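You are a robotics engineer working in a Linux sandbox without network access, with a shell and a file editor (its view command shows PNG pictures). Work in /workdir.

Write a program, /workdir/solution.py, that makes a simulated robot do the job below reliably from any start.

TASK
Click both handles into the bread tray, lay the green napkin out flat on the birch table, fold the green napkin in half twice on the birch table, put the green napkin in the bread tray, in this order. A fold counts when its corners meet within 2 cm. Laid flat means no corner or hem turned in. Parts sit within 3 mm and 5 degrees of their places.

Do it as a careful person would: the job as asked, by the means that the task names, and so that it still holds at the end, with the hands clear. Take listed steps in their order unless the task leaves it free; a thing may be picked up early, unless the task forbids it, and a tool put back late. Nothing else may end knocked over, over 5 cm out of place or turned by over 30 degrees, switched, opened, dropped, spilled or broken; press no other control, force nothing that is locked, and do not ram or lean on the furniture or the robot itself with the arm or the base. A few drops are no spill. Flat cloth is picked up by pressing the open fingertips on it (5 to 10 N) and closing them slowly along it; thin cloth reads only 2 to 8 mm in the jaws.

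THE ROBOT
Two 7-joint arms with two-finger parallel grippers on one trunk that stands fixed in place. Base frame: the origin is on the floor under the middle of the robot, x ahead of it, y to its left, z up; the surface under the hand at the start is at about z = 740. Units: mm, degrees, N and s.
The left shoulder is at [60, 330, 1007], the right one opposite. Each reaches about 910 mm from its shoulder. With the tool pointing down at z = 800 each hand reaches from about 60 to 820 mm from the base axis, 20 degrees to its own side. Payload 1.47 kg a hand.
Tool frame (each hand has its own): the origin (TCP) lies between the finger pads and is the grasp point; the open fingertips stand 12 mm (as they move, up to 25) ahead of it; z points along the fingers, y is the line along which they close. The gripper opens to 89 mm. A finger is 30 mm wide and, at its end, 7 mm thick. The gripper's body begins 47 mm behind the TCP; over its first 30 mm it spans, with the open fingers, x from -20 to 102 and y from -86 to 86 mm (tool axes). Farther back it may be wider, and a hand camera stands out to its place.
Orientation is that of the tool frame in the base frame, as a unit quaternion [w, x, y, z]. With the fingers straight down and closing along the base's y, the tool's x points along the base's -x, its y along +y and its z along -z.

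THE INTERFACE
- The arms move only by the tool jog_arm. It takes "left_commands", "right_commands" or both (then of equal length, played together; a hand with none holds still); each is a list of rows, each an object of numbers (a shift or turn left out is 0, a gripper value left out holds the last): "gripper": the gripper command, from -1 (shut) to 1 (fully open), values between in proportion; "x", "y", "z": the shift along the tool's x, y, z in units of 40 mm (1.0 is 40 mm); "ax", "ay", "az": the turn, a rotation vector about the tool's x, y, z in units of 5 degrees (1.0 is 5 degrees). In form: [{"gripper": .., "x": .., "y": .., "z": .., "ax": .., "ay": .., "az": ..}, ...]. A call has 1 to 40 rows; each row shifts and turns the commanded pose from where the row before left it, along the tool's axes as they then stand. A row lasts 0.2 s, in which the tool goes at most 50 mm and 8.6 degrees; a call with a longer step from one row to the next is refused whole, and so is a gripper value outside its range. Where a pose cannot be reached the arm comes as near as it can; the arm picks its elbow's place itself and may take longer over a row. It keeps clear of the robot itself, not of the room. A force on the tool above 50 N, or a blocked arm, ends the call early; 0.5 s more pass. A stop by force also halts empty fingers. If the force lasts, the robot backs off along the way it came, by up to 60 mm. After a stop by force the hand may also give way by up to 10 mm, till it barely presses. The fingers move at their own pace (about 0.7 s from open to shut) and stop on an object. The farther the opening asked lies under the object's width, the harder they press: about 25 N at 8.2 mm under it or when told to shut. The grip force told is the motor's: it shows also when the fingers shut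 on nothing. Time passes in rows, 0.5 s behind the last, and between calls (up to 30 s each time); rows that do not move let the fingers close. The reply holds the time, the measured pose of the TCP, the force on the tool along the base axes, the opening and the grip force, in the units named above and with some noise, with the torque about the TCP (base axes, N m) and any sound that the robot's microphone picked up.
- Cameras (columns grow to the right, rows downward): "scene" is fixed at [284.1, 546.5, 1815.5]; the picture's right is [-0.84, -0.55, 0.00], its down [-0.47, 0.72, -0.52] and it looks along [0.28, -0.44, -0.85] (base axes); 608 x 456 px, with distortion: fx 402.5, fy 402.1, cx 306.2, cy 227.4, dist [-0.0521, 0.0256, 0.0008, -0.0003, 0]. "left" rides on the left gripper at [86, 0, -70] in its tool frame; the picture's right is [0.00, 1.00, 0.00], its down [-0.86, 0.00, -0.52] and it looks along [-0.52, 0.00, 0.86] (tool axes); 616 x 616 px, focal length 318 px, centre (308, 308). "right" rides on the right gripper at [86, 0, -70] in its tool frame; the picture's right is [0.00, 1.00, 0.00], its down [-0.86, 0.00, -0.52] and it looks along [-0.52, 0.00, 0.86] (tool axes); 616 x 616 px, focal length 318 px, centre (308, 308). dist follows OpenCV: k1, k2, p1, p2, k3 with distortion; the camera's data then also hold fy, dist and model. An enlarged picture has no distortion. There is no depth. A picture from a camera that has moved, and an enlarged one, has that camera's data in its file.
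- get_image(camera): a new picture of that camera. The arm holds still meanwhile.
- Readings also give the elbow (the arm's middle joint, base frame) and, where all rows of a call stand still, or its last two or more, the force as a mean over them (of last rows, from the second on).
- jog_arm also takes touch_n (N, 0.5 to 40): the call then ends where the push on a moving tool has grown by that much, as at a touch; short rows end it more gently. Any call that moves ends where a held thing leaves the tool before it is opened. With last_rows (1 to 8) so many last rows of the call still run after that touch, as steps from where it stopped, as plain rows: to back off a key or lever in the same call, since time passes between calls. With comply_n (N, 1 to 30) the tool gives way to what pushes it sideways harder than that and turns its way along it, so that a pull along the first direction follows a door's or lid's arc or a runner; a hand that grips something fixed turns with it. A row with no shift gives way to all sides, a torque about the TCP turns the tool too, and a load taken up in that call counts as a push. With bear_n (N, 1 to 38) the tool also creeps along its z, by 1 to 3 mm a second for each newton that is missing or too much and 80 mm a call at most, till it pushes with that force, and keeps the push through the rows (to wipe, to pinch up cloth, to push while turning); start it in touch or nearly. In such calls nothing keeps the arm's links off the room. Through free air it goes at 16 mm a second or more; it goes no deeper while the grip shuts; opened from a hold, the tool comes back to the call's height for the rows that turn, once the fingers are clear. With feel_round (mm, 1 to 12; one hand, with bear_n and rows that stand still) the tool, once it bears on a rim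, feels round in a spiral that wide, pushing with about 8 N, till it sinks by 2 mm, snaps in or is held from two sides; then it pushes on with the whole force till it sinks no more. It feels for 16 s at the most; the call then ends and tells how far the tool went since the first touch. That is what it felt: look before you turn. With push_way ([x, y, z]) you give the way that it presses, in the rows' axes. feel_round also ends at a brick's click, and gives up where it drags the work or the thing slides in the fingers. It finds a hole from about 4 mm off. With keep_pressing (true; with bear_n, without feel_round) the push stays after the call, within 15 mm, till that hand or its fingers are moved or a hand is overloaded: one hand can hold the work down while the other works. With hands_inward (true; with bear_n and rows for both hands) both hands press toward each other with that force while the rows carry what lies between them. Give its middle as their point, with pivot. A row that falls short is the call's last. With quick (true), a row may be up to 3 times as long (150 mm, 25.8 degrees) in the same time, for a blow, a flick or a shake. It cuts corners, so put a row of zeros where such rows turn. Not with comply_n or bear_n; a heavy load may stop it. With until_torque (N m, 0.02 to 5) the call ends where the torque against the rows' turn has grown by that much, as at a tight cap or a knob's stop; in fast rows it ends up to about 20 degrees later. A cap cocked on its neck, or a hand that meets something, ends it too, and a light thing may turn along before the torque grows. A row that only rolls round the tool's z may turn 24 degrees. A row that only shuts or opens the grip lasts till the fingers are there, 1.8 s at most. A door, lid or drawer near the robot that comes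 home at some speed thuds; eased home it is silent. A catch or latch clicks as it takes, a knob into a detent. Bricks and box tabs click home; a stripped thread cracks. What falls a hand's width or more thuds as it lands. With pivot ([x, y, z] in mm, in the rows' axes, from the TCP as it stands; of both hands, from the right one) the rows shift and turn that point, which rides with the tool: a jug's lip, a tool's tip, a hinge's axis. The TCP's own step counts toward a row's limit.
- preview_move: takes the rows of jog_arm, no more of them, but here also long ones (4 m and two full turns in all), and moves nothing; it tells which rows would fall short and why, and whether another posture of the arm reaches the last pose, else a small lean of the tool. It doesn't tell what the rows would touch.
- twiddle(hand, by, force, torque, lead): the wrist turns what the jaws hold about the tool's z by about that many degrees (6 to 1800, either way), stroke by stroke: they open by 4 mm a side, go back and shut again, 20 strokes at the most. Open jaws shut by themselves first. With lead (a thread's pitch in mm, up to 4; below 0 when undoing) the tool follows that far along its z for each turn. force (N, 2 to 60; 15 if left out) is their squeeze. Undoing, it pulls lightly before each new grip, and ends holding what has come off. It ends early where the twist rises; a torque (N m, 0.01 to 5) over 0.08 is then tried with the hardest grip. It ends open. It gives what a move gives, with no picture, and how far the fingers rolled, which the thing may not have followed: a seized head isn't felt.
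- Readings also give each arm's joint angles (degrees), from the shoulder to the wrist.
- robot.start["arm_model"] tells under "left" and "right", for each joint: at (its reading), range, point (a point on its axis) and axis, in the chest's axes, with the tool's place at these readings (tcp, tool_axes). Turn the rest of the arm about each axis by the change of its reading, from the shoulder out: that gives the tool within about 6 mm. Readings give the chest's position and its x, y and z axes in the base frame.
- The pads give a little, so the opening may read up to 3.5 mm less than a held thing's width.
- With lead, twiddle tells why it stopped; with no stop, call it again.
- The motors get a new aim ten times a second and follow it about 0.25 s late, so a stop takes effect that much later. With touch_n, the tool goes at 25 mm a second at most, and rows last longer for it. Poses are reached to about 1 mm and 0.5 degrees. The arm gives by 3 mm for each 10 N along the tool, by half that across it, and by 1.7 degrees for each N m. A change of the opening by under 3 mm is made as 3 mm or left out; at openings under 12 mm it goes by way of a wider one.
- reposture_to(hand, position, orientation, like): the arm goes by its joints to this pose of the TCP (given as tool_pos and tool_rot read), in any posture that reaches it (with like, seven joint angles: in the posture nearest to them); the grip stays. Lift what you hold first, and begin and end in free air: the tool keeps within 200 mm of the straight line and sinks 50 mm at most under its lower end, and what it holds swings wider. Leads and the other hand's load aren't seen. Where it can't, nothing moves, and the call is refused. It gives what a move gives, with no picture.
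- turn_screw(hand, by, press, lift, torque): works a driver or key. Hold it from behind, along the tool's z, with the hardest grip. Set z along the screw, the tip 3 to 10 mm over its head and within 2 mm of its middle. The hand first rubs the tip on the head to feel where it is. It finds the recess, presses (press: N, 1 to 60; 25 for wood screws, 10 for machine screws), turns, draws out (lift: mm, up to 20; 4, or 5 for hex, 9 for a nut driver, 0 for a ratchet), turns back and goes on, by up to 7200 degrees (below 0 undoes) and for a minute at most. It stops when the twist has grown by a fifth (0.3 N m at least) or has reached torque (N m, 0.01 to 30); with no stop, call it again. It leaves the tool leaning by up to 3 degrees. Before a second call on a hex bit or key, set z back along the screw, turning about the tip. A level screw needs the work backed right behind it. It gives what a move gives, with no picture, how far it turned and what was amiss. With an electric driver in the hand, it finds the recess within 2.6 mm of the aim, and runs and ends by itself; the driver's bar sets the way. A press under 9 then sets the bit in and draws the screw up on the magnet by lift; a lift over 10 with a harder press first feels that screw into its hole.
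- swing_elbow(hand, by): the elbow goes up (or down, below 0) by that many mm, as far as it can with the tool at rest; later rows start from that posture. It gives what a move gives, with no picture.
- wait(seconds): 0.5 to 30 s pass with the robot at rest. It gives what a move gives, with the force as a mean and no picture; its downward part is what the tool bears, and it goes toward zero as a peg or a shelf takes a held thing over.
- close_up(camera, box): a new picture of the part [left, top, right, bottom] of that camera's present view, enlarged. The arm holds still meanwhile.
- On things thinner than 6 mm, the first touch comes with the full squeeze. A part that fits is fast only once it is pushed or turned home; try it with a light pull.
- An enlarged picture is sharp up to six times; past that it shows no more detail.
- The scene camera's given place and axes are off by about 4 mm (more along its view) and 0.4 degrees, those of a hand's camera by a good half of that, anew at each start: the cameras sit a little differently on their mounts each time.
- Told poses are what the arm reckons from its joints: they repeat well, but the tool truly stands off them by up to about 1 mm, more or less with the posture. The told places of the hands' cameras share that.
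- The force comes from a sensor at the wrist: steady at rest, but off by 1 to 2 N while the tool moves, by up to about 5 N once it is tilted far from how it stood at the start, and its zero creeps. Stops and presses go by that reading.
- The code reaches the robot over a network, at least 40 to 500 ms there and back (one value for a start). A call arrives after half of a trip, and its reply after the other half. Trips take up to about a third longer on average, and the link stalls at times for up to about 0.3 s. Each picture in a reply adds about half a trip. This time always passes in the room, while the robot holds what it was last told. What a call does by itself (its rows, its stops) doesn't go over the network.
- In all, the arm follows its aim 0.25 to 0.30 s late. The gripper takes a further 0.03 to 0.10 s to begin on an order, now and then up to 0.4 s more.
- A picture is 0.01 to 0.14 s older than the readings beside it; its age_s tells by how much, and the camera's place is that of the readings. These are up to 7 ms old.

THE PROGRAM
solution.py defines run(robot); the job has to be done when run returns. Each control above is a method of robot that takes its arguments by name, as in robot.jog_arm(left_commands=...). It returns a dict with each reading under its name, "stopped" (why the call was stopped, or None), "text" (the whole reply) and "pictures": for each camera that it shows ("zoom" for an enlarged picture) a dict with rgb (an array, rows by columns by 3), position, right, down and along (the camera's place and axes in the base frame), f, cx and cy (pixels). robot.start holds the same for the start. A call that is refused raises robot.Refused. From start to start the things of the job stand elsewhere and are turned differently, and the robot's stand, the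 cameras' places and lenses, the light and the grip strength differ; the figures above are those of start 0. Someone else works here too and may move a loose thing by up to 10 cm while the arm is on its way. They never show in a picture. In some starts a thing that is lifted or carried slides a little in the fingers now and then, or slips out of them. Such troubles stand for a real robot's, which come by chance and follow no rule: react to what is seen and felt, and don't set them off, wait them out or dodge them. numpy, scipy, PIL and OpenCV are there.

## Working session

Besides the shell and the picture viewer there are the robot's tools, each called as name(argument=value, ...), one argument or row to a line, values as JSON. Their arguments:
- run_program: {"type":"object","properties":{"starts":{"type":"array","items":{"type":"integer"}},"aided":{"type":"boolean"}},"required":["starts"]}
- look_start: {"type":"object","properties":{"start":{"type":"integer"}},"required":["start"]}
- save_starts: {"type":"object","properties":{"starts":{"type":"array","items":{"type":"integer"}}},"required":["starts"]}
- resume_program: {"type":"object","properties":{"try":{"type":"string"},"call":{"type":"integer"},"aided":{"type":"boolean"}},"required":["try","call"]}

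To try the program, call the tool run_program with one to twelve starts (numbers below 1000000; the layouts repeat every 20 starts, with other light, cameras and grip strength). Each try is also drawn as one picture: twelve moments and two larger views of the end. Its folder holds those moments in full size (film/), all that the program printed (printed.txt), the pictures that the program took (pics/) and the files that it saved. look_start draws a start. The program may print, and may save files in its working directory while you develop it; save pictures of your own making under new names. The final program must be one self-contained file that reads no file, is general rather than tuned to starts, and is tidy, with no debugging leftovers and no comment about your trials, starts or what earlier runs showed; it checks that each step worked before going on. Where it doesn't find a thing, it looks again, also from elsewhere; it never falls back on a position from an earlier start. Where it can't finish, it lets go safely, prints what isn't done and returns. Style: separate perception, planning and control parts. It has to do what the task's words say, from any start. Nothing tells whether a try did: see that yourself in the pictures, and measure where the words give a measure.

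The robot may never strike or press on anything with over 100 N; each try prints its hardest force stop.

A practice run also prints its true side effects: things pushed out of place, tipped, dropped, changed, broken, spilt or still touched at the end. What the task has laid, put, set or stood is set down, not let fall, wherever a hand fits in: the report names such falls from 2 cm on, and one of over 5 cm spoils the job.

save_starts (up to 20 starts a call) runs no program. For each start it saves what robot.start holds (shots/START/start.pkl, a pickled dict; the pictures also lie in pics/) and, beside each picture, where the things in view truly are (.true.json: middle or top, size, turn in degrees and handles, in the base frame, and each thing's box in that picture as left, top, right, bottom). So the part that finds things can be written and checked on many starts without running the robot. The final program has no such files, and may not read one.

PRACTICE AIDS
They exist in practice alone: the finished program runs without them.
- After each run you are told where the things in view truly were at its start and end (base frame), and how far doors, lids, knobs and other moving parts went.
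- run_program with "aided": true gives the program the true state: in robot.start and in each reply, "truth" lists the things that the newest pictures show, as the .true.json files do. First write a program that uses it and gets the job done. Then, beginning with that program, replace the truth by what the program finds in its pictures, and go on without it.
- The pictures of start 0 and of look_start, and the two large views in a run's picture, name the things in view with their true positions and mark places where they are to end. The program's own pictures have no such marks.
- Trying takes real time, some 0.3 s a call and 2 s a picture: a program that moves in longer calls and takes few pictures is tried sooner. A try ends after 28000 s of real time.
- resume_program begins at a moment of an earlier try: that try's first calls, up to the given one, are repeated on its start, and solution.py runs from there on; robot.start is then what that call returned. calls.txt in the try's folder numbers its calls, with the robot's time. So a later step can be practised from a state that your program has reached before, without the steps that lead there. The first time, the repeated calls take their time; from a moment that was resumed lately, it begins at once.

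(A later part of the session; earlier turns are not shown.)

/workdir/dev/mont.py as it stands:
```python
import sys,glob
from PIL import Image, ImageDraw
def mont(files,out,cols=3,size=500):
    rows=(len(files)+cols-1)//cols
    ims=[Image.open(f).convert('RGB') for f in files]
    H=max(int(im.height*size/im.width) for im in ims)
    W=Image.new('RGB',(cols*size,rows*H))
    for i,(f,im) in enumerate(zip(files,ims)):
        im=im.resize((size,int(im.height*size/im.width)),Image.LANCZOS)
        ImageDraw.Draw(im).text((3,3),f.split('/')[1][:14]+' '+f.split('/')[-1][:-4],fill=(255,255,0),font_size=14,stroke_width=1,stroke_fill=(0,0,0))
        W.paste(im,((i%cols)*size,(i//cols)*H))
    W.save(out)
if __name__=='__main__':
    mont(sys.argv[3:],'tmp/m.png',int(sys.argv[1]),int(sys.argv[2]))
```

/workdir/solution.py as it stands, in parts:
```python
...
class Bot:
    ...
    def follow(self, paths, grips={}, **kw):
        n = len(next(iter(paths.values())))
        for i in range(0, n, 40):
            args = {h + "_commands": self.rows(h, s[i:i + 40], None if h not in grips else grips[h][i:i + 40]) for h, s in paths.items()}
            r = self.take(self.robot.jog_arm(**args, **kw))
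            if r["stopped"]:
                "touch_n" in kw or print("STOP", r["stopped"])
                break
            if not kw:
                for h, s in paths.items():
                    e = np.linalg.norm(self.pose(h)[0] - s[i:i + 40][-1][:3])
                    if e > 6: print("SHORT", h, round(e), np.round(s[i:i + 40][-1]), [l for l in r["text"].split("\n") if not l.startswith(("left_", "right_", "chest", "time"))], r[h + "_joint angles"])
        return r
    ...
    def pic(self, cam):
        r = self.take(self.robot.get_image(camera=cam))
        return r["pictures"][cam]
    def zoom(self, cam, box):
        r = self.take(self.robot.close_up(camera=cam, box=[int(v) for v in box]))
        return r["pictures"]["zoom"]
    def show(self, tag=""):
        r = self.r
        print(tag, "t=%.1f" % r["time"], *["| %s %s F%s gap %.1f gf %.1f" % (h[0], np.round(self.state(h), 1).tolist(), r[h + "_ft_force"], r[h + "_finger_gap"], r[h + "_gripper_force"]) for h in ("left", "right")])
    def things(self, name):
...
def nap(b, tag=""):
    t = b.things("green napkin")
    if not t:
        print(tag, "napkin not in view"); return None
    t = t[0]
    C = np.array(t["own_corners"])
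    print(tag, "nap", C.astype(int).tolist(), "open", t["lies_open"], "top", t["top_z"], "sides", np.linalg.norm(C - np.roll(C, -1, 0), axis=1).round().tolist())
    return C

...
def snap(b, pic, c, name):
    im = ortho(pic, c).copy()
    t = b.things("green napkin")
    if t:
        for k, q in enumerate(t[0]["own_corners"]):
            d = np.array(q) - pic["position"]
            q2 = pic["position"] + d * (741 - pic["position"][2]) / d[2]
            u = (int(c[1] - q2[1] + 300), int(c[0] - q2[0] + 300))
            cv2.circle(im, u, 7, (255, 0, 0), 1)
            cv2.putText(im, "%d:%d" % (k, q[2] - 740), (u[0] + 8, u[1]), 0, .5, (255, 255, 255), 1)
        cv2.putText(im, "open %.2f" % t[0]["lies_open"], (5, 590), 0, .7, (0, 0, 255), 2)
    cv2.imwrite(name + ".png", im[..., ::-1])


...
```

```bash
cd /workdir; mkdir -p parts; cat > parts/00_head.py <<'EOF'
"""Fit two handles to a bread tray, then flatten, fold and put away a napkin.

The file has five parts: geometry, perception (pictures to measurements),
planning (measurements to poses), control (poses to motion) and the job.
Lengths are in mm, angles in degrees, all in the robot's base frame.
"""
import math
from dataclasses import dataclass

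import cv2
import numpy as np
from scipy import ndimage
from scipy.optimize import least_squares
from scipy.spatial.transform import Rotation

HANDS = ("left", "right")
SHOULDER = {"left": np.array([60., 330., 1007.]), "right": np.array([60., -330., 1007.])}
CAMERA_IN_TOOL = np.array([86., 0., -70.])
FULL_OPENING = 88.9
FINGERTIP = 24.5        # how far the nearly shut fingertips stand ahead of the TCP
TABLE = 740.

NAPKIN = 340.           # side of the napkin


class Trouble(Exception):
    """A step that cannot be finished."""


# ---------------------------------------------------------------- geometry
# A pose is [x, y, z, yaw, lean_x, lean_y]. The yaw is not wrapped, so that it
# tells where the wrist is in its range; at 180 the hand camera is on the far
# side. The lean is the fingers' tilt from straight down, as a vector.

def unit(v):
    v = np.asarray(v, float)
    return v / max(np.linalg.norm(v), 1e-9)


def heading(v):
    return math.degrees(math.atan2(v[1], v[0]))


def direction(degrees):
    return np.array([math.cos(math.radians(degrees)), math.sin(math.radians(degrees))])


def left_of(v):
    return np.array([-v[1], v[0]])


def nearest_turn(angle, target, period=360.):
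    return angle + period * round((target - angle) / period)


def angle_between(a, b):
    return math.degrees(math.acos(np.clip(unit(a) @ unit(b), -1., 1.)))


def distance(a, b):
    return float(np.linalg.norm(np.asarray(a, float) - b))


def pose(xy, z, yaw, lean=(0., 0.)):
    return np.array([xy[0], xy[1], z, yaw, lean[0], lean[1]], float)


def lean_matrix(lean):
    return Rotation.from_rotvec([lean[1], -lean[0], 0.], degrees=True).as_matrix()


def tool_axes(p):
    turn = Rotation.from_euler("z", p[3], degrees=True).as_matrix()
    return lean_matrix(p[4:6]) @ turn @ np.diag([-1., 1., -1.])


def fit_line(points):
    """Middle, direction (first point to last) and largest miss of a line fit."""
    middle = points.mean(0)
    along = np.linalg.svd(points - middle, full_matrices=False)[2][0]
    if along @ (points[-1] - points[0]) < 0:
        along = -along
    return middle, along, float(np.abs((points - middle) @ left_of(along)).max())


def crossing(p, u, q, v):
    """Where the line through p along u meets the line through q along v."""
    across = u @ left_of(v)
    return p + u * ((q - p) @ left_of(v)) / across if abs(across) > 1e-3 else (p + q) / 2


EOF
cat > parts/10_see.py <<'EOF'
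# -------------------------------------------------------------- perception

class Picture:
    """A hand camera's picture with its geometry and colour measures."""

    def __init__(self, data):
        self.rgb = np.asarray(data["rgb"])
        self.position = np.array(data["position"], float)
        self.axes = np.array([data["right"], data["down"], data["along"]], float)
        self.focal = data["f"]
        self.centre = np.array([data["cx"], data["cy"]]) - .5
        soft = cv2.GaussianBlur(self.rgb.astype(np.float32), (0, 0), 1.) + 4.
        self.brightness = soft.mean(2)
        self.green = np.log(soft[..., 1] / soft[..., 0])
        self.yellow = np.log(soft[..., 1] / soft[..., 2])
        self.wood = (self.yellow > .22) & (self.green < -.07) & (self.green > -.4)
        lit = self.wood & (self.brightness > 90)
        self.wood_green = float(np.median(self.green[lit])) if lit.sum() > 2000 else -.21

    def pixels(self, points):
        local = (np.asarray(points, float) - self.position) @ self.axes.T
        return self.centre + self.focal * local[..., :2] / np.maximum(local[..., 2:], 1e-3)

    def rays(self, pixels):
        flat = (np.asarray(pixels, float) - self.centre) / self.focal
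        return np.concatenate([flat, np.ones_like(flat[..., :1])], -1) @ self.axes

    def on_level(self, pixels, z):
        rays = self.rays(pixels)
        scale = (z - self.position[2]) / np.minimum(rays[..., 2:], -1e-3)
        return self.position[:2] + scale * rays[..., :2]

    def sample(self, image, xy, z):
        """The image's values at the places xy on the level z (0 outside it)."""
        xy = np.asarray(xy, float)
        uv = self.pixels(np.concatenate([xy, np.full_like(xy[..., :1], z)], -1))
        return ndimage.map_coordinates(image.astype(np.float32), [uv[..., 1], uv[..., 0]], order=1)


def cloth_mask(picture):
    """Pixels of the largest green patch, or None."""
    excess = picture.green - picture.wood_green
    sure = (excess > .29) & (picture.yellow > .1) & (picture.brightness > 25)
    sure = ndimage.binary_opening(sure, iterations=2)
    if sure.sum() < 150:
        return None
    likely = (excess > .18) & (picture.yellow > .12) & (picture.brightness > 18)
    likely &= ndimage.binary_dilation(sure, iterations=10)
    likely = ndimage.binary_opening(ndimage.binary_closing(np.pad(likely, 3, "edge"), iterations=2))[3:-3, 3:-3]
    labels, count = ndimage.label(likely)
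    if not count:
        return None
    sizes = ndimage.sum(sure, labels, range(1, count + 1))
    return ndimage.binary_fill_holes(labels == 1 + np.argmax(sizes))


@dataclass
class Corner:
    """A point of the cloth's outline that juts out."""
    index: int              # place along the outline
    tip: np.ndarray
    ahead: np.ndarray       # directions of the two edges that leave the tip
    back: np.ndarray
    run_ahead: float        # how far these edges stay straight
    run_back: float
    angle: float
    blunt: float            # how far the outline stays short of the tip
    crease: float           # strength of the folds seen near the tip
    clean: float            # 0 to 1: how like a bare, single corner it looks

    @property
    def inward(self):
        return unit(self.ahead + self.back)


class Cloth:
    """The napkin's outline on the table, one point a millimetre, anticlockwise."""

    def __init__(self, picture, mask, level=TABLE + 1):
        self.picture, self.mask, self.level = picture, mask, level
        contours, _ = cv2.findContours(mask.astype(np.uint8), cv2.RETR_EXTERNAL, cv2.CHAIN_APPROX_NONE)
        pixels = max(contours, key=len)[:, 0].astype(float)
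        points = picture.on_level(ndimage.gaussian_filter1d(pixels, 1.2, axis=0, mode="wrap"), level)
        if cv2.contourArea(points.astype(np.float32), oriented=True) < 0:
            points = points[::-1]
        closed = np.vstack([points, points[:1]])
        run = np.r_[0, np.cumsum(np.linalg.norm(np.diff(closed, axis=0), axis=1))]
        steps = np.arange(0, run[-1], 1.)
        self.outline = np.column_stack([np.interp(steps, run, closed[:, k]) for k in (0, 1)])
        moments = cv2.moments(self.outline.astype(np.float32))
        self.area = moments["m00"]
        self.middle = np.array([moments["m10"], moments["m01"]]) / max(self.area, 1.)
        self.creases = self._crease_image()
        self.corners = self._find_corners()

    def span(self, first, last):
        step = 1 if last >= first else -1
        return self.outline[np.arange(first, last + step, step) % len(self.outline)]

    def depth(self, xy):
        """How far the place lies inside the outline (below 0: outside)."""
        return cv2.pointPolygonTest(self.outline.astype(np.float32), (float(xy[0]), float(xy[1])), True)

    def _crease_image(self):
        """Change of log brightness per mm inside the cloth."""
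        pixel = distance(self.picture.position, np.r_[self.middle, self.level]) / self.picture.focal
        inner = ndimage.binary_erosion(self.mask, iterations=int(3 + 3.5 / pixel))
        slope = ndimage.gaussian_gradient_magnitude(np.log(self.picture.brightness), .8 / pixel)
        return slope / pixel * inner

    def _straight_run(self, index, step):
        for length in range(30, int(NAPKIN) + 20, 10):
            if fit_line(self.span(index + 4 * step, index + length * step))[2] > 2.5 + length / 80:
                return length - 10.
        return NAPKIN

    def _find_corners(self):
        ahead = np.roll(self.outline, -14, 0) - self.outline
        back = np.roll(self.outline, 14, 0) - self.outline
        inner = np.degrees(np.arctan2(ahead[:, 0] * back[:, 1] - ahead[:, 1] * back[:, 0],
                                      (ahead * back).sum(1))) % 360
        inner = ndimage.gaussian_filter1d(inner, 1., mode="wrap")
        peaks = (inner == ndimage.minimum_filter1d(inner, 25, mode="wrap")) & (inner < 150)
        return [self._describe(int(i)) for i in np.flatnonzero(peaks)]

    def _describe(self, index):
        p, ahead, miss_ahead = fit_line(self.span(index + 5, index + 32))
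        q, back, miss_back = fit_line(self.span(index - 5, index - 32))
        tip = crossing(p, ahead, q, back)
        blunt = float(np.linalg.norm(self.span(index - 8, index + 8) - tip, axis=1).min())
        if blunt > 4:
            tip = self.outline[index]
        angle = angle_between(ahead, back)
        a, b = np.meshgrid(np.arange(0., 46.), np.arange(0., 46.))
        patch = (tip + a[..., None] * ahead + b[..., None] * back)[np.hypot(a, b) < 45]
        crease = float(np.percentile(self.picture.sample(self.creases, patch, self.level), 98))
        flaws = np.array([(angle - 90) / 16, max(blunt - 1.5, 0) / 2.5,
                          max(max(miss_ahead, miss_back) - .8, 0) / 1.5, max(crease - .015, 0) / .035])
        return Corner(index, tip, ahead, back, self._straight_run(index, 1), self._straight_run(index, -1),
                      angle, blunt, crease, float(np.exp(-flaws @ flaws)))


EOF
cat > parts/20_plan.py <<'EOF'
# ---------------------------------------------------------------- planning

REACH = 628.            # farthest that the wrist may be from the shoulder


def wrist_distance(hand, p):
    along = tool_axes(p)[:, 2]
    offset = p[:3] - 247. * along - SHOULDER[hand]
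    height = offset @ along
    return math.hypot(height, np.linalg.norm(offset - height * along) - 76.)


def outward(hand, xy):
    return unit(np.asarray(xy[:2], float) - SHOULDER[hand][:2])


def easy_yaw(hand, xy):
    """The yaw in the middle of the wrist's range."""
    return 180. + heading(outward(hand, xy))


def leaned_to_reach(hand, p):
    """The pose with its fingers tilted outward just enough for the arm to get there."""
    p = p.copy()
    for _ in range(60):
        if wrist_distance(hand, p) <= REACH:
            break
        p[4:6] += outward(hand, p)
    return p


def path_through(poses, step=48., turn=8.):
    """Row by row from the first pose through the others."""
    rows = []
    for a, b in zip(poses[:-1], poses[1:]):
        swing = Rotation.from_matrix(tool_axes(a).T @ tool_axes(b)).magnitude()
        count = max(1, math.ceil(distance(a[:3], b[:3]) / step),
                    math.ceil(max(distance(a[3:], b[3:]), math.degrees(swing)) / turn))
        rows += [a + (b - a) * (i + 1) / count for i in range(count)]
    return rows


def viewing_pose(hand, xy, away, yaw=None, tilt=0.):
    """A pose from which the hand camera sees xy above its fingers, as steeply as it can."""
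    yaw = easy_yaw(hand, xy) if yaw is None else yaw
    side = -direction(yaw)
    while True:
        p = pose(xy, TABLE, yaw, side * (12. + tilt))
        ray = lean_matrix(side * tilt) @ [0., 0., -1.]
        p[:3] -= away * ray + tool_axes(p) @ CAMERA_IN_TOOL
        if wrist_distance(hand, p) < REACH - 8 or tilt > 45:
            return p
        tilt += 3.


EOF
cat > parts/30_ctl.py <<'EOF'
# ----------------------------------------------------------------- control

def grip_value(opening):
    return float(np.clip(2 * opening / FULL_OPENING - 1, -1, 1))


class Arms:
    """Moves the hands to poses in the base frame and takes their pictures."""

    def __init__(self, robot):
        self.robot = robot
        self.reading = robot.start

    def call(self, name, **arguments):
        reply = getattr(self.robot, name)(**arguments)
        self.reading = reply
        return reply

    def axes(self, hand):
        w, x, y, z = self.reading[hand + "_tool_rot"]
        return Rotation.from_quat([x, y, z, w]).as_matrix()

    def pose(self, hand):
        place, axes = self.reading[hand + "_tool_pos"], self.axes(hand)
        lean = unit(axes[:2, 2]) * angle_between(axes[:, 2], [0, 0, -1])
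        yaw = heading(-(lean_matrix(lean).T @ axes)[:, 0])
        wrist = self.reading[hand + "_joint angles"][6] * (1 if hand == "left" else -1)
        return pose(place, place[2], nearest_turn(yaw, easy_yaw(hand, place) + wrist), lean)

    def gap(self, hand):
        return self.reading[hand + "_finger_gap"]

    def force(self, hand):
        return np.array(self.reading.get(hand + "_mean force", self.reading[hand + "_ft_force"]))

    def _rows(self, hand, path, opening):
        rows, last = [], self.pose(hand)
        for p in path:
            axes = tool_axes(last)
            shift = axes.T @ (p[:3] - last[:3]) / 40
            turn = Rotation.from_matrix(axes.T @ tool_axes(p)).as_rotvec(degrees=True) / 5
            rows.append(dict(zip(("x", "y", "z", "ax", "ay", "az"), map(float, np.r_[shift, turn]))))
            last = p
        if opening is not None:
            rows[0]["gripper"] = grip_value(opening)
        return rows

    def jog(self, rows, **options):
        """Play the hands' rows; returns why they were stopped, or None."""
        for first in range(0, max(map(len, rows.values())), 40):
            commands = {hand + "_commands": r[first:first + 40] for hand, r in rows.items()}
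            stopped = self.call("jog_arm", **commands, **options)["stopped"]
            if stopped:
                return stopped
        return None

    def move(self, goals, step=48., turn=8., opening=None, **options):
        """Take each hand through its list of poses; the hands keep in step."""
        routes = {hand: [self.pose(hand)] + list(np.atleast_2d(g)) for hand, g in goals.items()}
        legs = max(map(len, routes.values())) - 1
        paths = {hand: [] for hand in routes}
        for k in range(legs):
            ends = {hand: (r[min(k, len(r) - 1)], r[min(k + 1, len(r) - 1)]) for hand, r in routes.items()}
            count = max(len(path_through(e, step, turn)) for e in ends.values())
            for hand, (a, b) in ends.items():
                paths[hand] += [a + (b - a) * (i + 1) / count for i in range(count)]
        openings = opening if isinstance(opening, dict) else dict.fromkeys(goals, opening)
        return self.jog({hand: self._rows(hand, path, openings.get(hand)) for hand, path in paths.items()}, **options)

    def shifted(self, hand, x=0., y=0., z=0.):
        return self.pose(hand) + [x, y, z, 0, 0, 0]

    def grip(self, hands, openings, **options):
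        rows = [{"gripper": grip_value(opening)} for opening in openings]
        return self.jog(dict.fromkeys(hands, rows), **options)

    def wait(self, seconds):
        self.call("wait", seconds=seconds)

    def picture(self, hand):
        return Picture(self.call("get_image", camera=hand)["pictures"][hand])

    def close_up(self, hand, pixels, margin=12):
        """An enlarged picture of the square around these pixels."""
        low, high = np.min(pixels, 0), np.max(pixels, 0)
        size = int(np.clip((high - low).max() + 2 * margin, 100, 616))
        left, top = np.clip((low + high - size) / 2, 0, 616 - size).astype(int).tolist()
        reply = self.call("close_up", camera=hand, box=[left, top, left + size, top + size])
        return Picture(reply["pictures"]["zoom"])


EOF
cat > dev/shim.py <<'EOF'


# ---- development shim
import sys, time, pickle, traceback
class _Dbg:
    n = 0
    truth = None
    arms = None
def _truth(name):
    return [t for t in (_Dbg.truth or []) if t["name"] == name]
_call = Arms.call
def _logged(self, name, **a):
    _Dbg.arms = self
    _Dbg.calls = getattr(_Dbg, "calls", 0) + 1
    r = _call(self, name, **a)
    if r.get("truth") is not None: _Dbg.truth = r["truth"]
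    if name not in ("get_image", "close_up", "preview_move"):
        extra = [l for l in r["text"].split("\n") if not l.startswith(("left_", "right_", "chest", "time", "left joints", "right joints"))]
        hs = [h for h in HANDS if h + "_commands" in a or a.get("hand") == h] or HANDS
        print("    #%d t=%.1f %s %s" % (_Dbg.calls, r["time"], name, {k: v for k, v in a.items() if "commands" not in k} or ""),
              *["| %s %s F%s g%.1f/%.0f" % (h[0], np.round(self.pose(h), 1).tolist(), np.round(self.force(h), 1).tolist(), self.gap(h), r[h + "_gripper_force"]) for h in hs], *extra)
    return r
Arms.call = _logged
def draw_cloth(c, name, truth=None, marks=()):
    S = 1.0; half = 280
    g = np.arange(-half, half, S); m = c.middle
    X, Y = np.meshgrid(m[0] - g, m[1] - g, indexing="ij")
    uv = c.picture.pixels(np.dstack([X, Y, np.full_like(X, c.level)])).astype(np.float32)
    im = cv2.remap(c.picture.rgb, uv[..., 0], uv[..., 1], cv2.INTER_CUBIC)
    px = lambda q: (int((m[1] - q[1] + half) / S), int((m[0] - q[0] + half) / S))
    for k in c.corners:
        cv2.circle(im, px(k.tip), 3, (0, 0, 255), -1)
        cv2.putText(im, "%.2f" % k.clean, px(k.tip - 22 * k.inward + [-4, 20]), 0, .55, (0, 0, 200), 2)
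    if truth:
        for k, q in enumerate(truth["own_corners"]):
            u = px(c.picture.on_level(c.picture.pixels(q), c.level))
            cv2.circle(im, u, 9, (255, 0, 0), 2)
        cv2.putText(im, "open %.2f" % truth["lies_open"], (5, im.shape[0] - 10), 0, .7, (255, 0, 0), 2)
    cv2.putText(im, "%.2f (%d,%d)" % (c.area / NAPKIN ** 2, *m), (250, im.shape[0] - 10), 0, .7, (0, 0, 255), 2)
    for q in marks: cv2.drawMarker(im, px(q), (255, 255, 0), 0, 14, 2)
    cv2.imwrite(name, im[..., ::-1])
_pinit = Picture.__init__
def _pkeep(self, data):
    _pinit(self, data); self.data = data
Picture.__init__ = _pkeep
def note_cloth(c, tag=""):
    _Dbg.n += 1
    t = (_truth("green napkin") or [None])[0]
    name = "c%02d" % _Dbg.n
    pickle.dump((c.picture.data, t, c.level), open(name + ".pkl", "wb"))
    draw_cloth(c, name + ".png", t)
    print(name, tag, "area %.2f" % (c.area / NAPKIN ** 2), "true", t and np.array(t["own_corners"]).astype(int).tolist(), t and t["lies_open"])
_run = run
def run(robot):
    out = sys.stdout
    sys.stdout = open("log.txt", "w", buffering=1)
    _Dbg.truth = robot.start.get("truth")
    t0 = time.time()
    try:
        _run(robot)
    except Exception:
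        print(traceback.format_exc()); print(traceback.format_exc()[-400:], file=out)
    finally:
        sys.stdout.close(); sys.stdout = out
        print("real %d s;" % (time.time() - t0), *[l for l in open("log.txt").read().split("\n") if l.startswith("!")])
EOF
cat > dev/e5.py <<'EOF'
PARK = {"right": pose([380, -330], 1020, 190), "left": pose([380, 380], 1020, 170)}
Y0 = 70.
def see(arms, hand, xy, tag="", other=None):
    goals = {hand: viewing_pose(hand, xy, 500.)}
    goals.update(other or {})
    arms.move(goals)
    pic = arms.picture(hand)
    mask = cloth_mask(pic)
    pic = arms.close_up(hand, np.argwhere(mask)[:, ::-1])
    c = Cloth(pic, cloth_mask(pic))
    note_cloth(c, tag)
    return c

def pinch(arms, grasps, width=32.):
    """grasps: hand -> (xy, yaw)"""
    arms.move({h: [pose(xy, max(arms.pose(h)[2] - 150, 860), yaw), pose(xy, 830, yaw), pose(xy, 790, yaw)] for h, (xy, yaw) in grasps.items()}, opening=width)
    arms.move({h: pose(xy, 771, yaw) for h, (xy, yaw) in grasps.items()}, step=12)
    arms.jog({h: [{}] * 3 for h in grasps}, bear_n=7, keep_pressing=True)
    arms.grip(grasps, list(np.linspace(width, 0, 6)[1:]) + [0], bear_n=7)
    for _ in range(3):
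        if all(arms.reading[h + "_gripper_force"] > 17 for h in grasps): break
        arms.grip(grasps, [0])
    return all(arms.gap(h) > .8 for h in grasps)

def corner_grasp(hand, k, target):
    return k.tip + 19 * k.inward, nearest_turn(heading(k.inward) + 90, target, 180)

def trail_out(arms, yaw):
    L = lambda p: leaned_to_reach("left", p)
    here = arms.pose("left")
    arms.move({"left": [L(pose(here, max(here[2], 900), here[3])), L(pose([430, 60], 1245, yaw)), L(pose([430, -110], 1245, yaw))]})
    arms.wait(.5)
    arms.move({"left": [L(pose([430, -30], 1215, yaw)), L(pose([430, 170], 1020, yaw)), pose([430, 340], 860, yaw), pose([430, 400], 850, yaw)]}, step=36)

def spread(arms):
    a, b = arms.pose("left"), arms.pose("right")
    d = distance(a[:2], b[:2]); turn = nearest_turn(90 - heading(a[:2] - b[:2]), 0)
    at = lambda x, z, d: {h: leaned_to_reach(h, pose([x, Y0 + s * d / 2], z, p[3] + turn)) for h, s, p in (("left", 1, a), ("right", -1, b))}
    up = at(400, 1140, d - 15)
    arms.move({h: [leaned_to_reach(h, pose(p, 900, p[3])), up[h]] for h, p in (("left", a), ("right", b))}, step=40)
    arms.move(at(400, 1140, 480), step=5, touch_n=2.5)
    d = distance(arms.pose("left")[:2], arms.pose("right")[:2])
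    print("stretched to", d)
    d -= 8
    arms.move(at(250, 1130, d), step=30)
    arms.wait(.5)
    legs = [at(310, 1090, d), at(610, 800, d), at(660, 770, d)]
    arms.move({h: [l[h] for l in legs] for h in HANDS}, step=36)
    arms.grip(HANDS, [40])
    arms.move({h: arms.shifted(h, z=110) for h in HANDS})

def best_pair(c):
    best = None
    for i, p in enumerate(c.corners):
        for q in c.corners:
            if p is q: continue
            path = (q.index - p.index) % len(c.outline)
            d = distance(p.tip, q.tip)
            if not (200 < d < NAPKIN + 15 and path < NAPKIN + 40): continue
            if angle_between(p.ahead, q.tip - p.tip) > 35 or angle_between(q.back, p.tip - q.tip) > 35: continue
            l, r = (p, q) if p.tip[1] > q.tip[1] else (q, p)
            if abs(heading(l.tip - r.tip) - 90) > 55: continue
            if wrist_distance("left", pose(l.tip, 765, 180)) > REACH or wrist_distance("right", pose(r.tip, 765, 180)) > REACH: continue
            s = min(p.clean, q.clean) + .3 * max(p.clean, q.clean) + (.2 if c.middle[0] > p.tip[0] else 0)
            if min(p.clean, q.clean) > .1 and (best is None or s > best[0]): best = (s, l, r)
    return best

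def run(robot):
    arms = Arms(robot)
    c = see(arms, "left", [480, 270], "start", {"right": PARK["right"]})
    spreads = 0
    for it in range(6):
        if arms.reading["time"] > 170: break
        pair = best_pair(c)
        if pair:
            _, l, r = pair
            print("pair", l.tip, r.tip, l.clean, r.clean)
            turn = 90 - heading(l.tip - r.tip)
            ok = pinch(arms, {"left": corner_grasp("left", l, 170 - turn), "right": corner_grasp("right", r, 190 - turn)})
            spread(arms)
            c = see(arms, "left", [490, Y0], "spread", {"right": PARK["right"]})
            if c.area > .95 * NAPKIN ** 2: break
            continue
        k = max(c.corners, key=lambda k: k.clean + distance(k.tip, c.middle) / 400 - k.angle / 400)
        print("single", k.tip, k.clean)
        if not pinch(arms, {"left": corner_grasp("left", k, 170)}):
            arms.move({"left": arms.shifted("left", z=100)}, opening=40)
            c = see(arms, "left", c.middle, "missed"); continue
        for j, yaw in enumerate((180, 270, 90)):
            trail_out(arms, yaw)
            held = arms.pose("left")[:2]
            c = see(arms, "right", [430, 130], "wedge")
            far = max(distance(k.tip, held) for k in c.corners)
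            side = [k for k in c.corners if 240 < distance(k.tip, held) < 345]
            print("far", far, [(round(distance(k.tip, held)), round(k.clean, 2)) for k in c.corners])
            if far < 345: side = []; break
            if side and max(k.clean for k in side) > .3: break
            if j < 2: arms.move({"right": PARK["right"]})
        if not side:
            arms.move({"left": pose([430, 340], 790, yaw), "right": PARK["right"]})
            arms.grip(["left"], [40])
            arms.move({"left": arms.shifted("left", z=100)})
            c = see(arms, "left", [430, 170], "short"); continue
        k = max(side, key=lambda k: k.clean + abs(k.tip[0] - 430) / 400)
        print("second", k.tip, k.clean)
        pinch(arms, {"right": corner_grasp("right", k, 190)})
        spread(arms)
        c = see(arms, "left", [490, Y0], "spread", {"right": PARK["right"]})
        if c.area > .95 * NAPKIN ** 2: break
EOF
cat > dev/mk.sh <<'EOF'
#!/bin/bash
cd /workdir; cat parts/00_head.py parts/1*.py parts/2*.py parts/3*.py "$@" dev/shim.py > solution.py; python3 -c "import ast;ast.parse(open('solution.py').read())"; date
EOF
chmod +x dev/mk.sh; dev/mk.sh dev/e5.py
cat > dev/t1.py <<'EOF'
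import sys,glob,json; sys.path.insert(0,'.')
import solution as S, numpy as np, cv2
from PIL import Image
def load(f):
    d=json.load(open(f[:-4]+'.json')); d['rgb']=np.array(Image.open(f).convert('RGB')); return S.Picture(d)
if __name__=='__main__':
  i=0
  for f in sorted(glob.glob('runs/006_start9/pics/*t.png')+glob.glob('runs/006_start12/pics/*t.png')):
    if '000_' in f: continue
    p=load(f); c=S.Cloth(p,S.cloth_mask(p)); S.draw_cloth(c,'tmp/t%02d.png'%i); i+=1
EOF
python3 dev/t1.py; python3 dev/mont.py 5 320 tmp/t0*.png
```

```text
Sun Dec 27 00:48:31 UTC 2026
```

View /workdir/tmp/m.png

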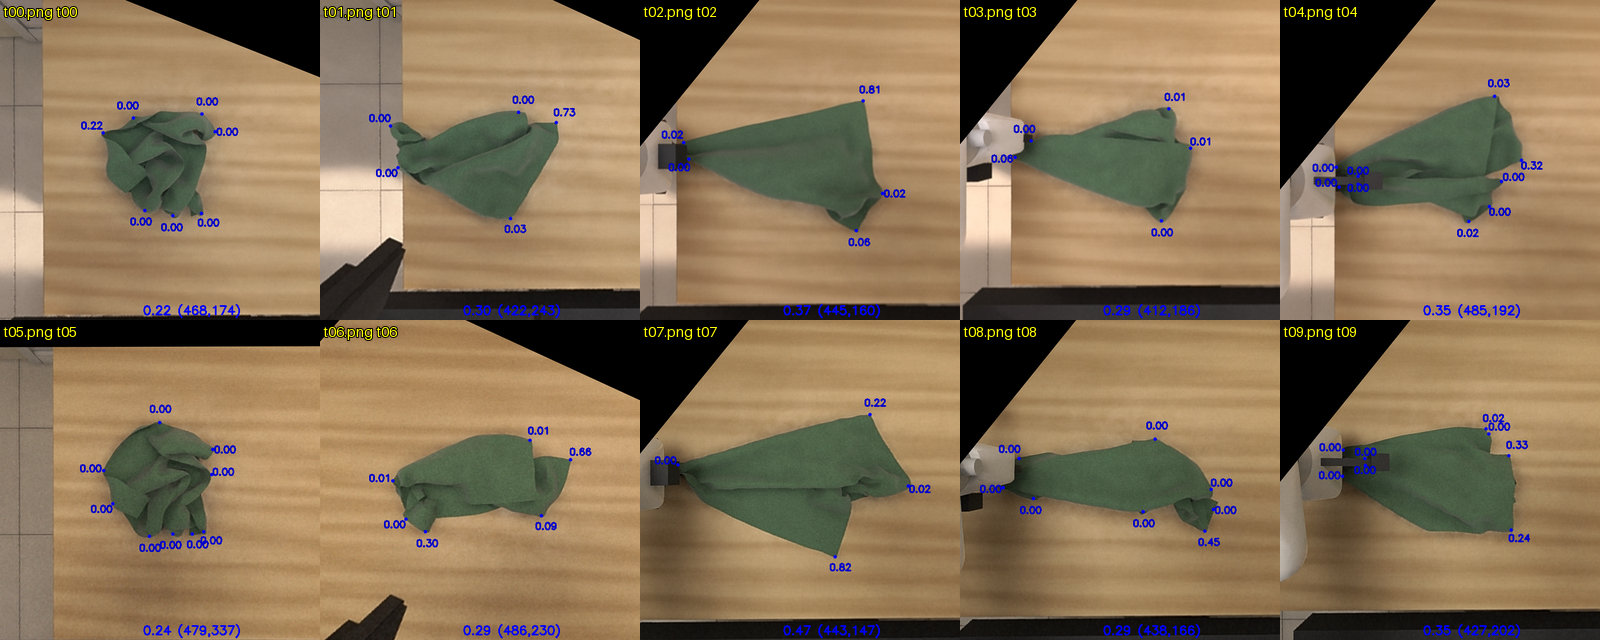

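```bash
cd /workdir; cat > dev/mock.py <<'EOF'
"""Kinematic stand-in for the robot: catches coding errors only."""
import sys, os, pickle, numpy as np, cv2, importlib.util
from scipy.spatial.transform import Rotation as Ro
spec=importlib.util.spec_from_file_location('sol','/workdir/solution.py'); S=importlib.util.module_from_spec(spec); sys.modules['sol']=S; spec.loader.exec_module(S)
class Mock:
    class Refused(Exception): pass
    def __init__(s, shapes, start=1):
        s.start=pickle.load(open(f'/workdir/shots/{start}/start.pkl','rb')); s.r=dict(s.start); s.shapes=shapes; s.k=-1; s.t=0
        s.P={h:np.array(s.r[h+'_tool_pos']) for h in S.HANDS}
        s.R={h:Ro.from_quat(np.roll(s.r[h+'_tool_rot'],-1)).as_matrix() for h in S.HANDS}
        s.gap={h:88.9 for h in S.HANDS}; s.j7={h:s.r[h+'_joint angles'][6] for h in S.HANDS}
    def out(s,stopped=None,pics={}):
        r=dict(s.r); r['time']=s.t; r['stopped']=stopped; r['pictures']=pics; r['text']=''
        for h in S.HANDS:
            r[h+'_tool_pos']=s.P[h].tolist(); r[h+'_tool_rot']=np.roll(Ro.from_matrix(s.R[h]).as_quat(),1).tolist()
            r[h+'_finger_gap']=s.gap[h]; r[h+'_gripper_force']=25 if s.gap[h]<3 else 0; r[h+'_joint angles']=[0]*6+[s.j7[h]]
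        return r
    def jog_arm(s,left_commands=None,right_commands=None,**kw):
        if left_commands and right_commands: assert len(left_commands)==len(right_commands)
        for h,rows in (('left',left_commands),('right',right_commands)):
            if rows is None: continue
            assert 1<=len(rows)<=40
            if 'touch_n' in kw: rows=rows[:len(rows)//2+1]
            for w in rows:
                d=np.array([w.get(k,0) for k in 'xyz'])*40; a=np.array([w.get('a'+k,0) for k in 'xyz'])*5
                q=3 if kw.get('quick') else 1
                assert np.linalg.norm(d)<=50*q and np.linalg.norm(a)<=8.6*q,(d,a)
                e0=S.easy_yaw(h,s.P[h])
                s.P[h]=s.P[h]+s.R[h]@d; s.R[h]=s.R[h]@Ro.from_rotvec(a,degrees=True).as_matrix()
                s.j7[h]+=(-a[2]-(S.easy_yaw(h,s.P[h])-e0))*(1 if h=='left' else -1)
                if abs(s.j7[h])>172: print('!WRIST',h,s.j7[h])
                z=s.R[h][:,2]; o=s.P[h]-247*z-S.SHOULDER[h]; w_=np.hypot(o@z,np.linalg.norm(o-(o@z)*z)-76)
                if w_>640: print('!REACH',h,s.P[h].round(),round(w_))
                if 'gripper' in w: assert -1<=w['gripper']<=1; s.gap[h]=max(2.,(w['gripper']+1)*44.45)
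            n=len(rows)
        s.t+=.5+.2*n
        return s.out('touch' if 'touch_n' in kw else None)
    def wait(s,seconds): s.t+=seconds; return s.out()
    def render(s,h,box=None):
        R=s.R[h]; d=dict(position=s.P[h]+R@[86,0,-70],right=R[:,1],down=R@[-.856,0,-.517],along=R@[-.517,0,.856],f=318.,cx=308.,cy=308.)
        if box: k=616/(box[2]-box[0]); d.update(f=318*k,cx=(308-box[0])*k,cy=(308-box[1])*k)
        d['rgb']=np.zeros((616,616,3),np.uint8)+np.uint8([200,162,115])
        p=S.Picture(d); sh=np.array(s.shapes[min(s.k,len(s.shapes)-1)],float)
        cv2.fillPoly(d['rgb'],[(p.pixels(np.c_[sh,np.full(len(sh),741)])*16).astype(np.int32)],(70,95,70),cv2.LINE_AA,4)
        return d
    def get_image(s,camera): s.k+=1; return s.out(pics={camera:s.render(camera)})
    def close_up(s,camera,box): return s.out(pics={'zoom':s.render(camera,box)})
def go(shapes,start=1):
    os.makedirs('/workdir/tmp/mock',exist_ok=True); os.chdir('/workdir/tmp/mock'); S.run(Mock(shapes,start))
heap=[[420,220],[600,200],[580,340],[430,350]]
wedge=[[430,390],[330,100],[430,-20],[530,90]]
half=[[660,220],[660,-80],[400,-100],[360,230]]
flat=[[680,240],[680,-100],[340,-100],[340,240]]
if __name__=='__main__': go([heap,wedge,half,flat])
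EOF
python3 dev/mock.py; grep -v "^    #" tmp/mock/log.txt
```

```text
real 0 s; !REACH right [ 526.  146. 1073.] 644 !REACH right [ 546.  156. 1061.] 662 !REACH right [ 566.  167. 1050.] 680 !REACH right [ 586.  177. 1038.] 699 !REACH right [ 606.  187. 1027.] 719 !REACH right [ 626.  197. 1015.] 739 !REACH right [ 646.  207. 1004.] 759 !REACH right [646. 207. 960.] 746 !REACH right [646. 207. 917.] 736 !REACH right [646. 207. 873.] 728 !REACH right [646. 207. 830.] 722 !REACH right [646. 207. 790.] 720 !REACH right [646. 207. 780.] 719 !REACH right [646. 207. 771.] 719 !REACH right [646. 207. 771.] 719 !REACH right [646. 207. 771.] 719 !REACH right [646. 207. 771.] 719 !REACH right [646. 207. 771.] 719 !REACH right [646. 207. 771.] 719 !REACH right [646. 207. 771.] 719 !REACH right [646. 207. 771.] 719 !REACH right [646. 207. 771.] 719 !REACH right [646. 207. 771.] 719 !REACH right [646. 207. 803.] 693 !REACH right [646. 207. 836.] 670 !REACH right [646. 207. 868.] 648
c01 start area 0.19 true None None
single [429.79466542 350.07791477] 0.9986492102510364
c02 wedge area 0.35 true None None
far 420.14135073922284 [(10, 0.0), (316, 0.02), (420, 0.78), (326, 0.03)]
c03 wedge area 0.77 true None None
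far 532.4652154396066 [(184, 0.69), (501, 0.99), (532, 0.92), (292, 0.99)]
second [660.04458778 220.09347326] 0.9872441160563283
!REACH right [ 526.  146. 1073.] 644
!REACH right [ 546.  156. 1061.] 662
!REACH right [ 566.  167. 1050.] 680
!REACH right [ 586.  177. 1038.] 699
!REACH right [ 606.  187. 1027.] 719
!REACH right [ 626.  197. 1015.] 739
!REACH right [ 646.  207. 1004.] 759
!REACH right [646. 207. 960.] 746
!REACH right [646. 207. 917.] 736
!REACH right [646. 207. 873.] 728
!REACH right [646. 207. 830.] 722
!REACH right [646. 207. 790.] 720
!REACH right [646. 207. 780.] 719
!REACH right [646. 207. 771.] 719
!REACH right [646. 207. 771.] 719
!REACH right [646. 207. 771.] 719
!REACH right [646. 207. 771.] 719
!REACH right [646. 207. 771.] 719
!REACH right [646. 207. 771.] 719
!REACH right [646. 207. 771.] 719
!REACH right [646. 207. 771.] 719
!REACH right [646. 207. 771.] 719
!REACH right [646. 207. 771.] 719
!REACH right [646. 207. 803.] 693
!REACH right [646. 207. 836.] 670
!REACH right [646. 207. 868.] 648
stretched to 382.3989469781257
c04 spread area 1.00 true None None
```

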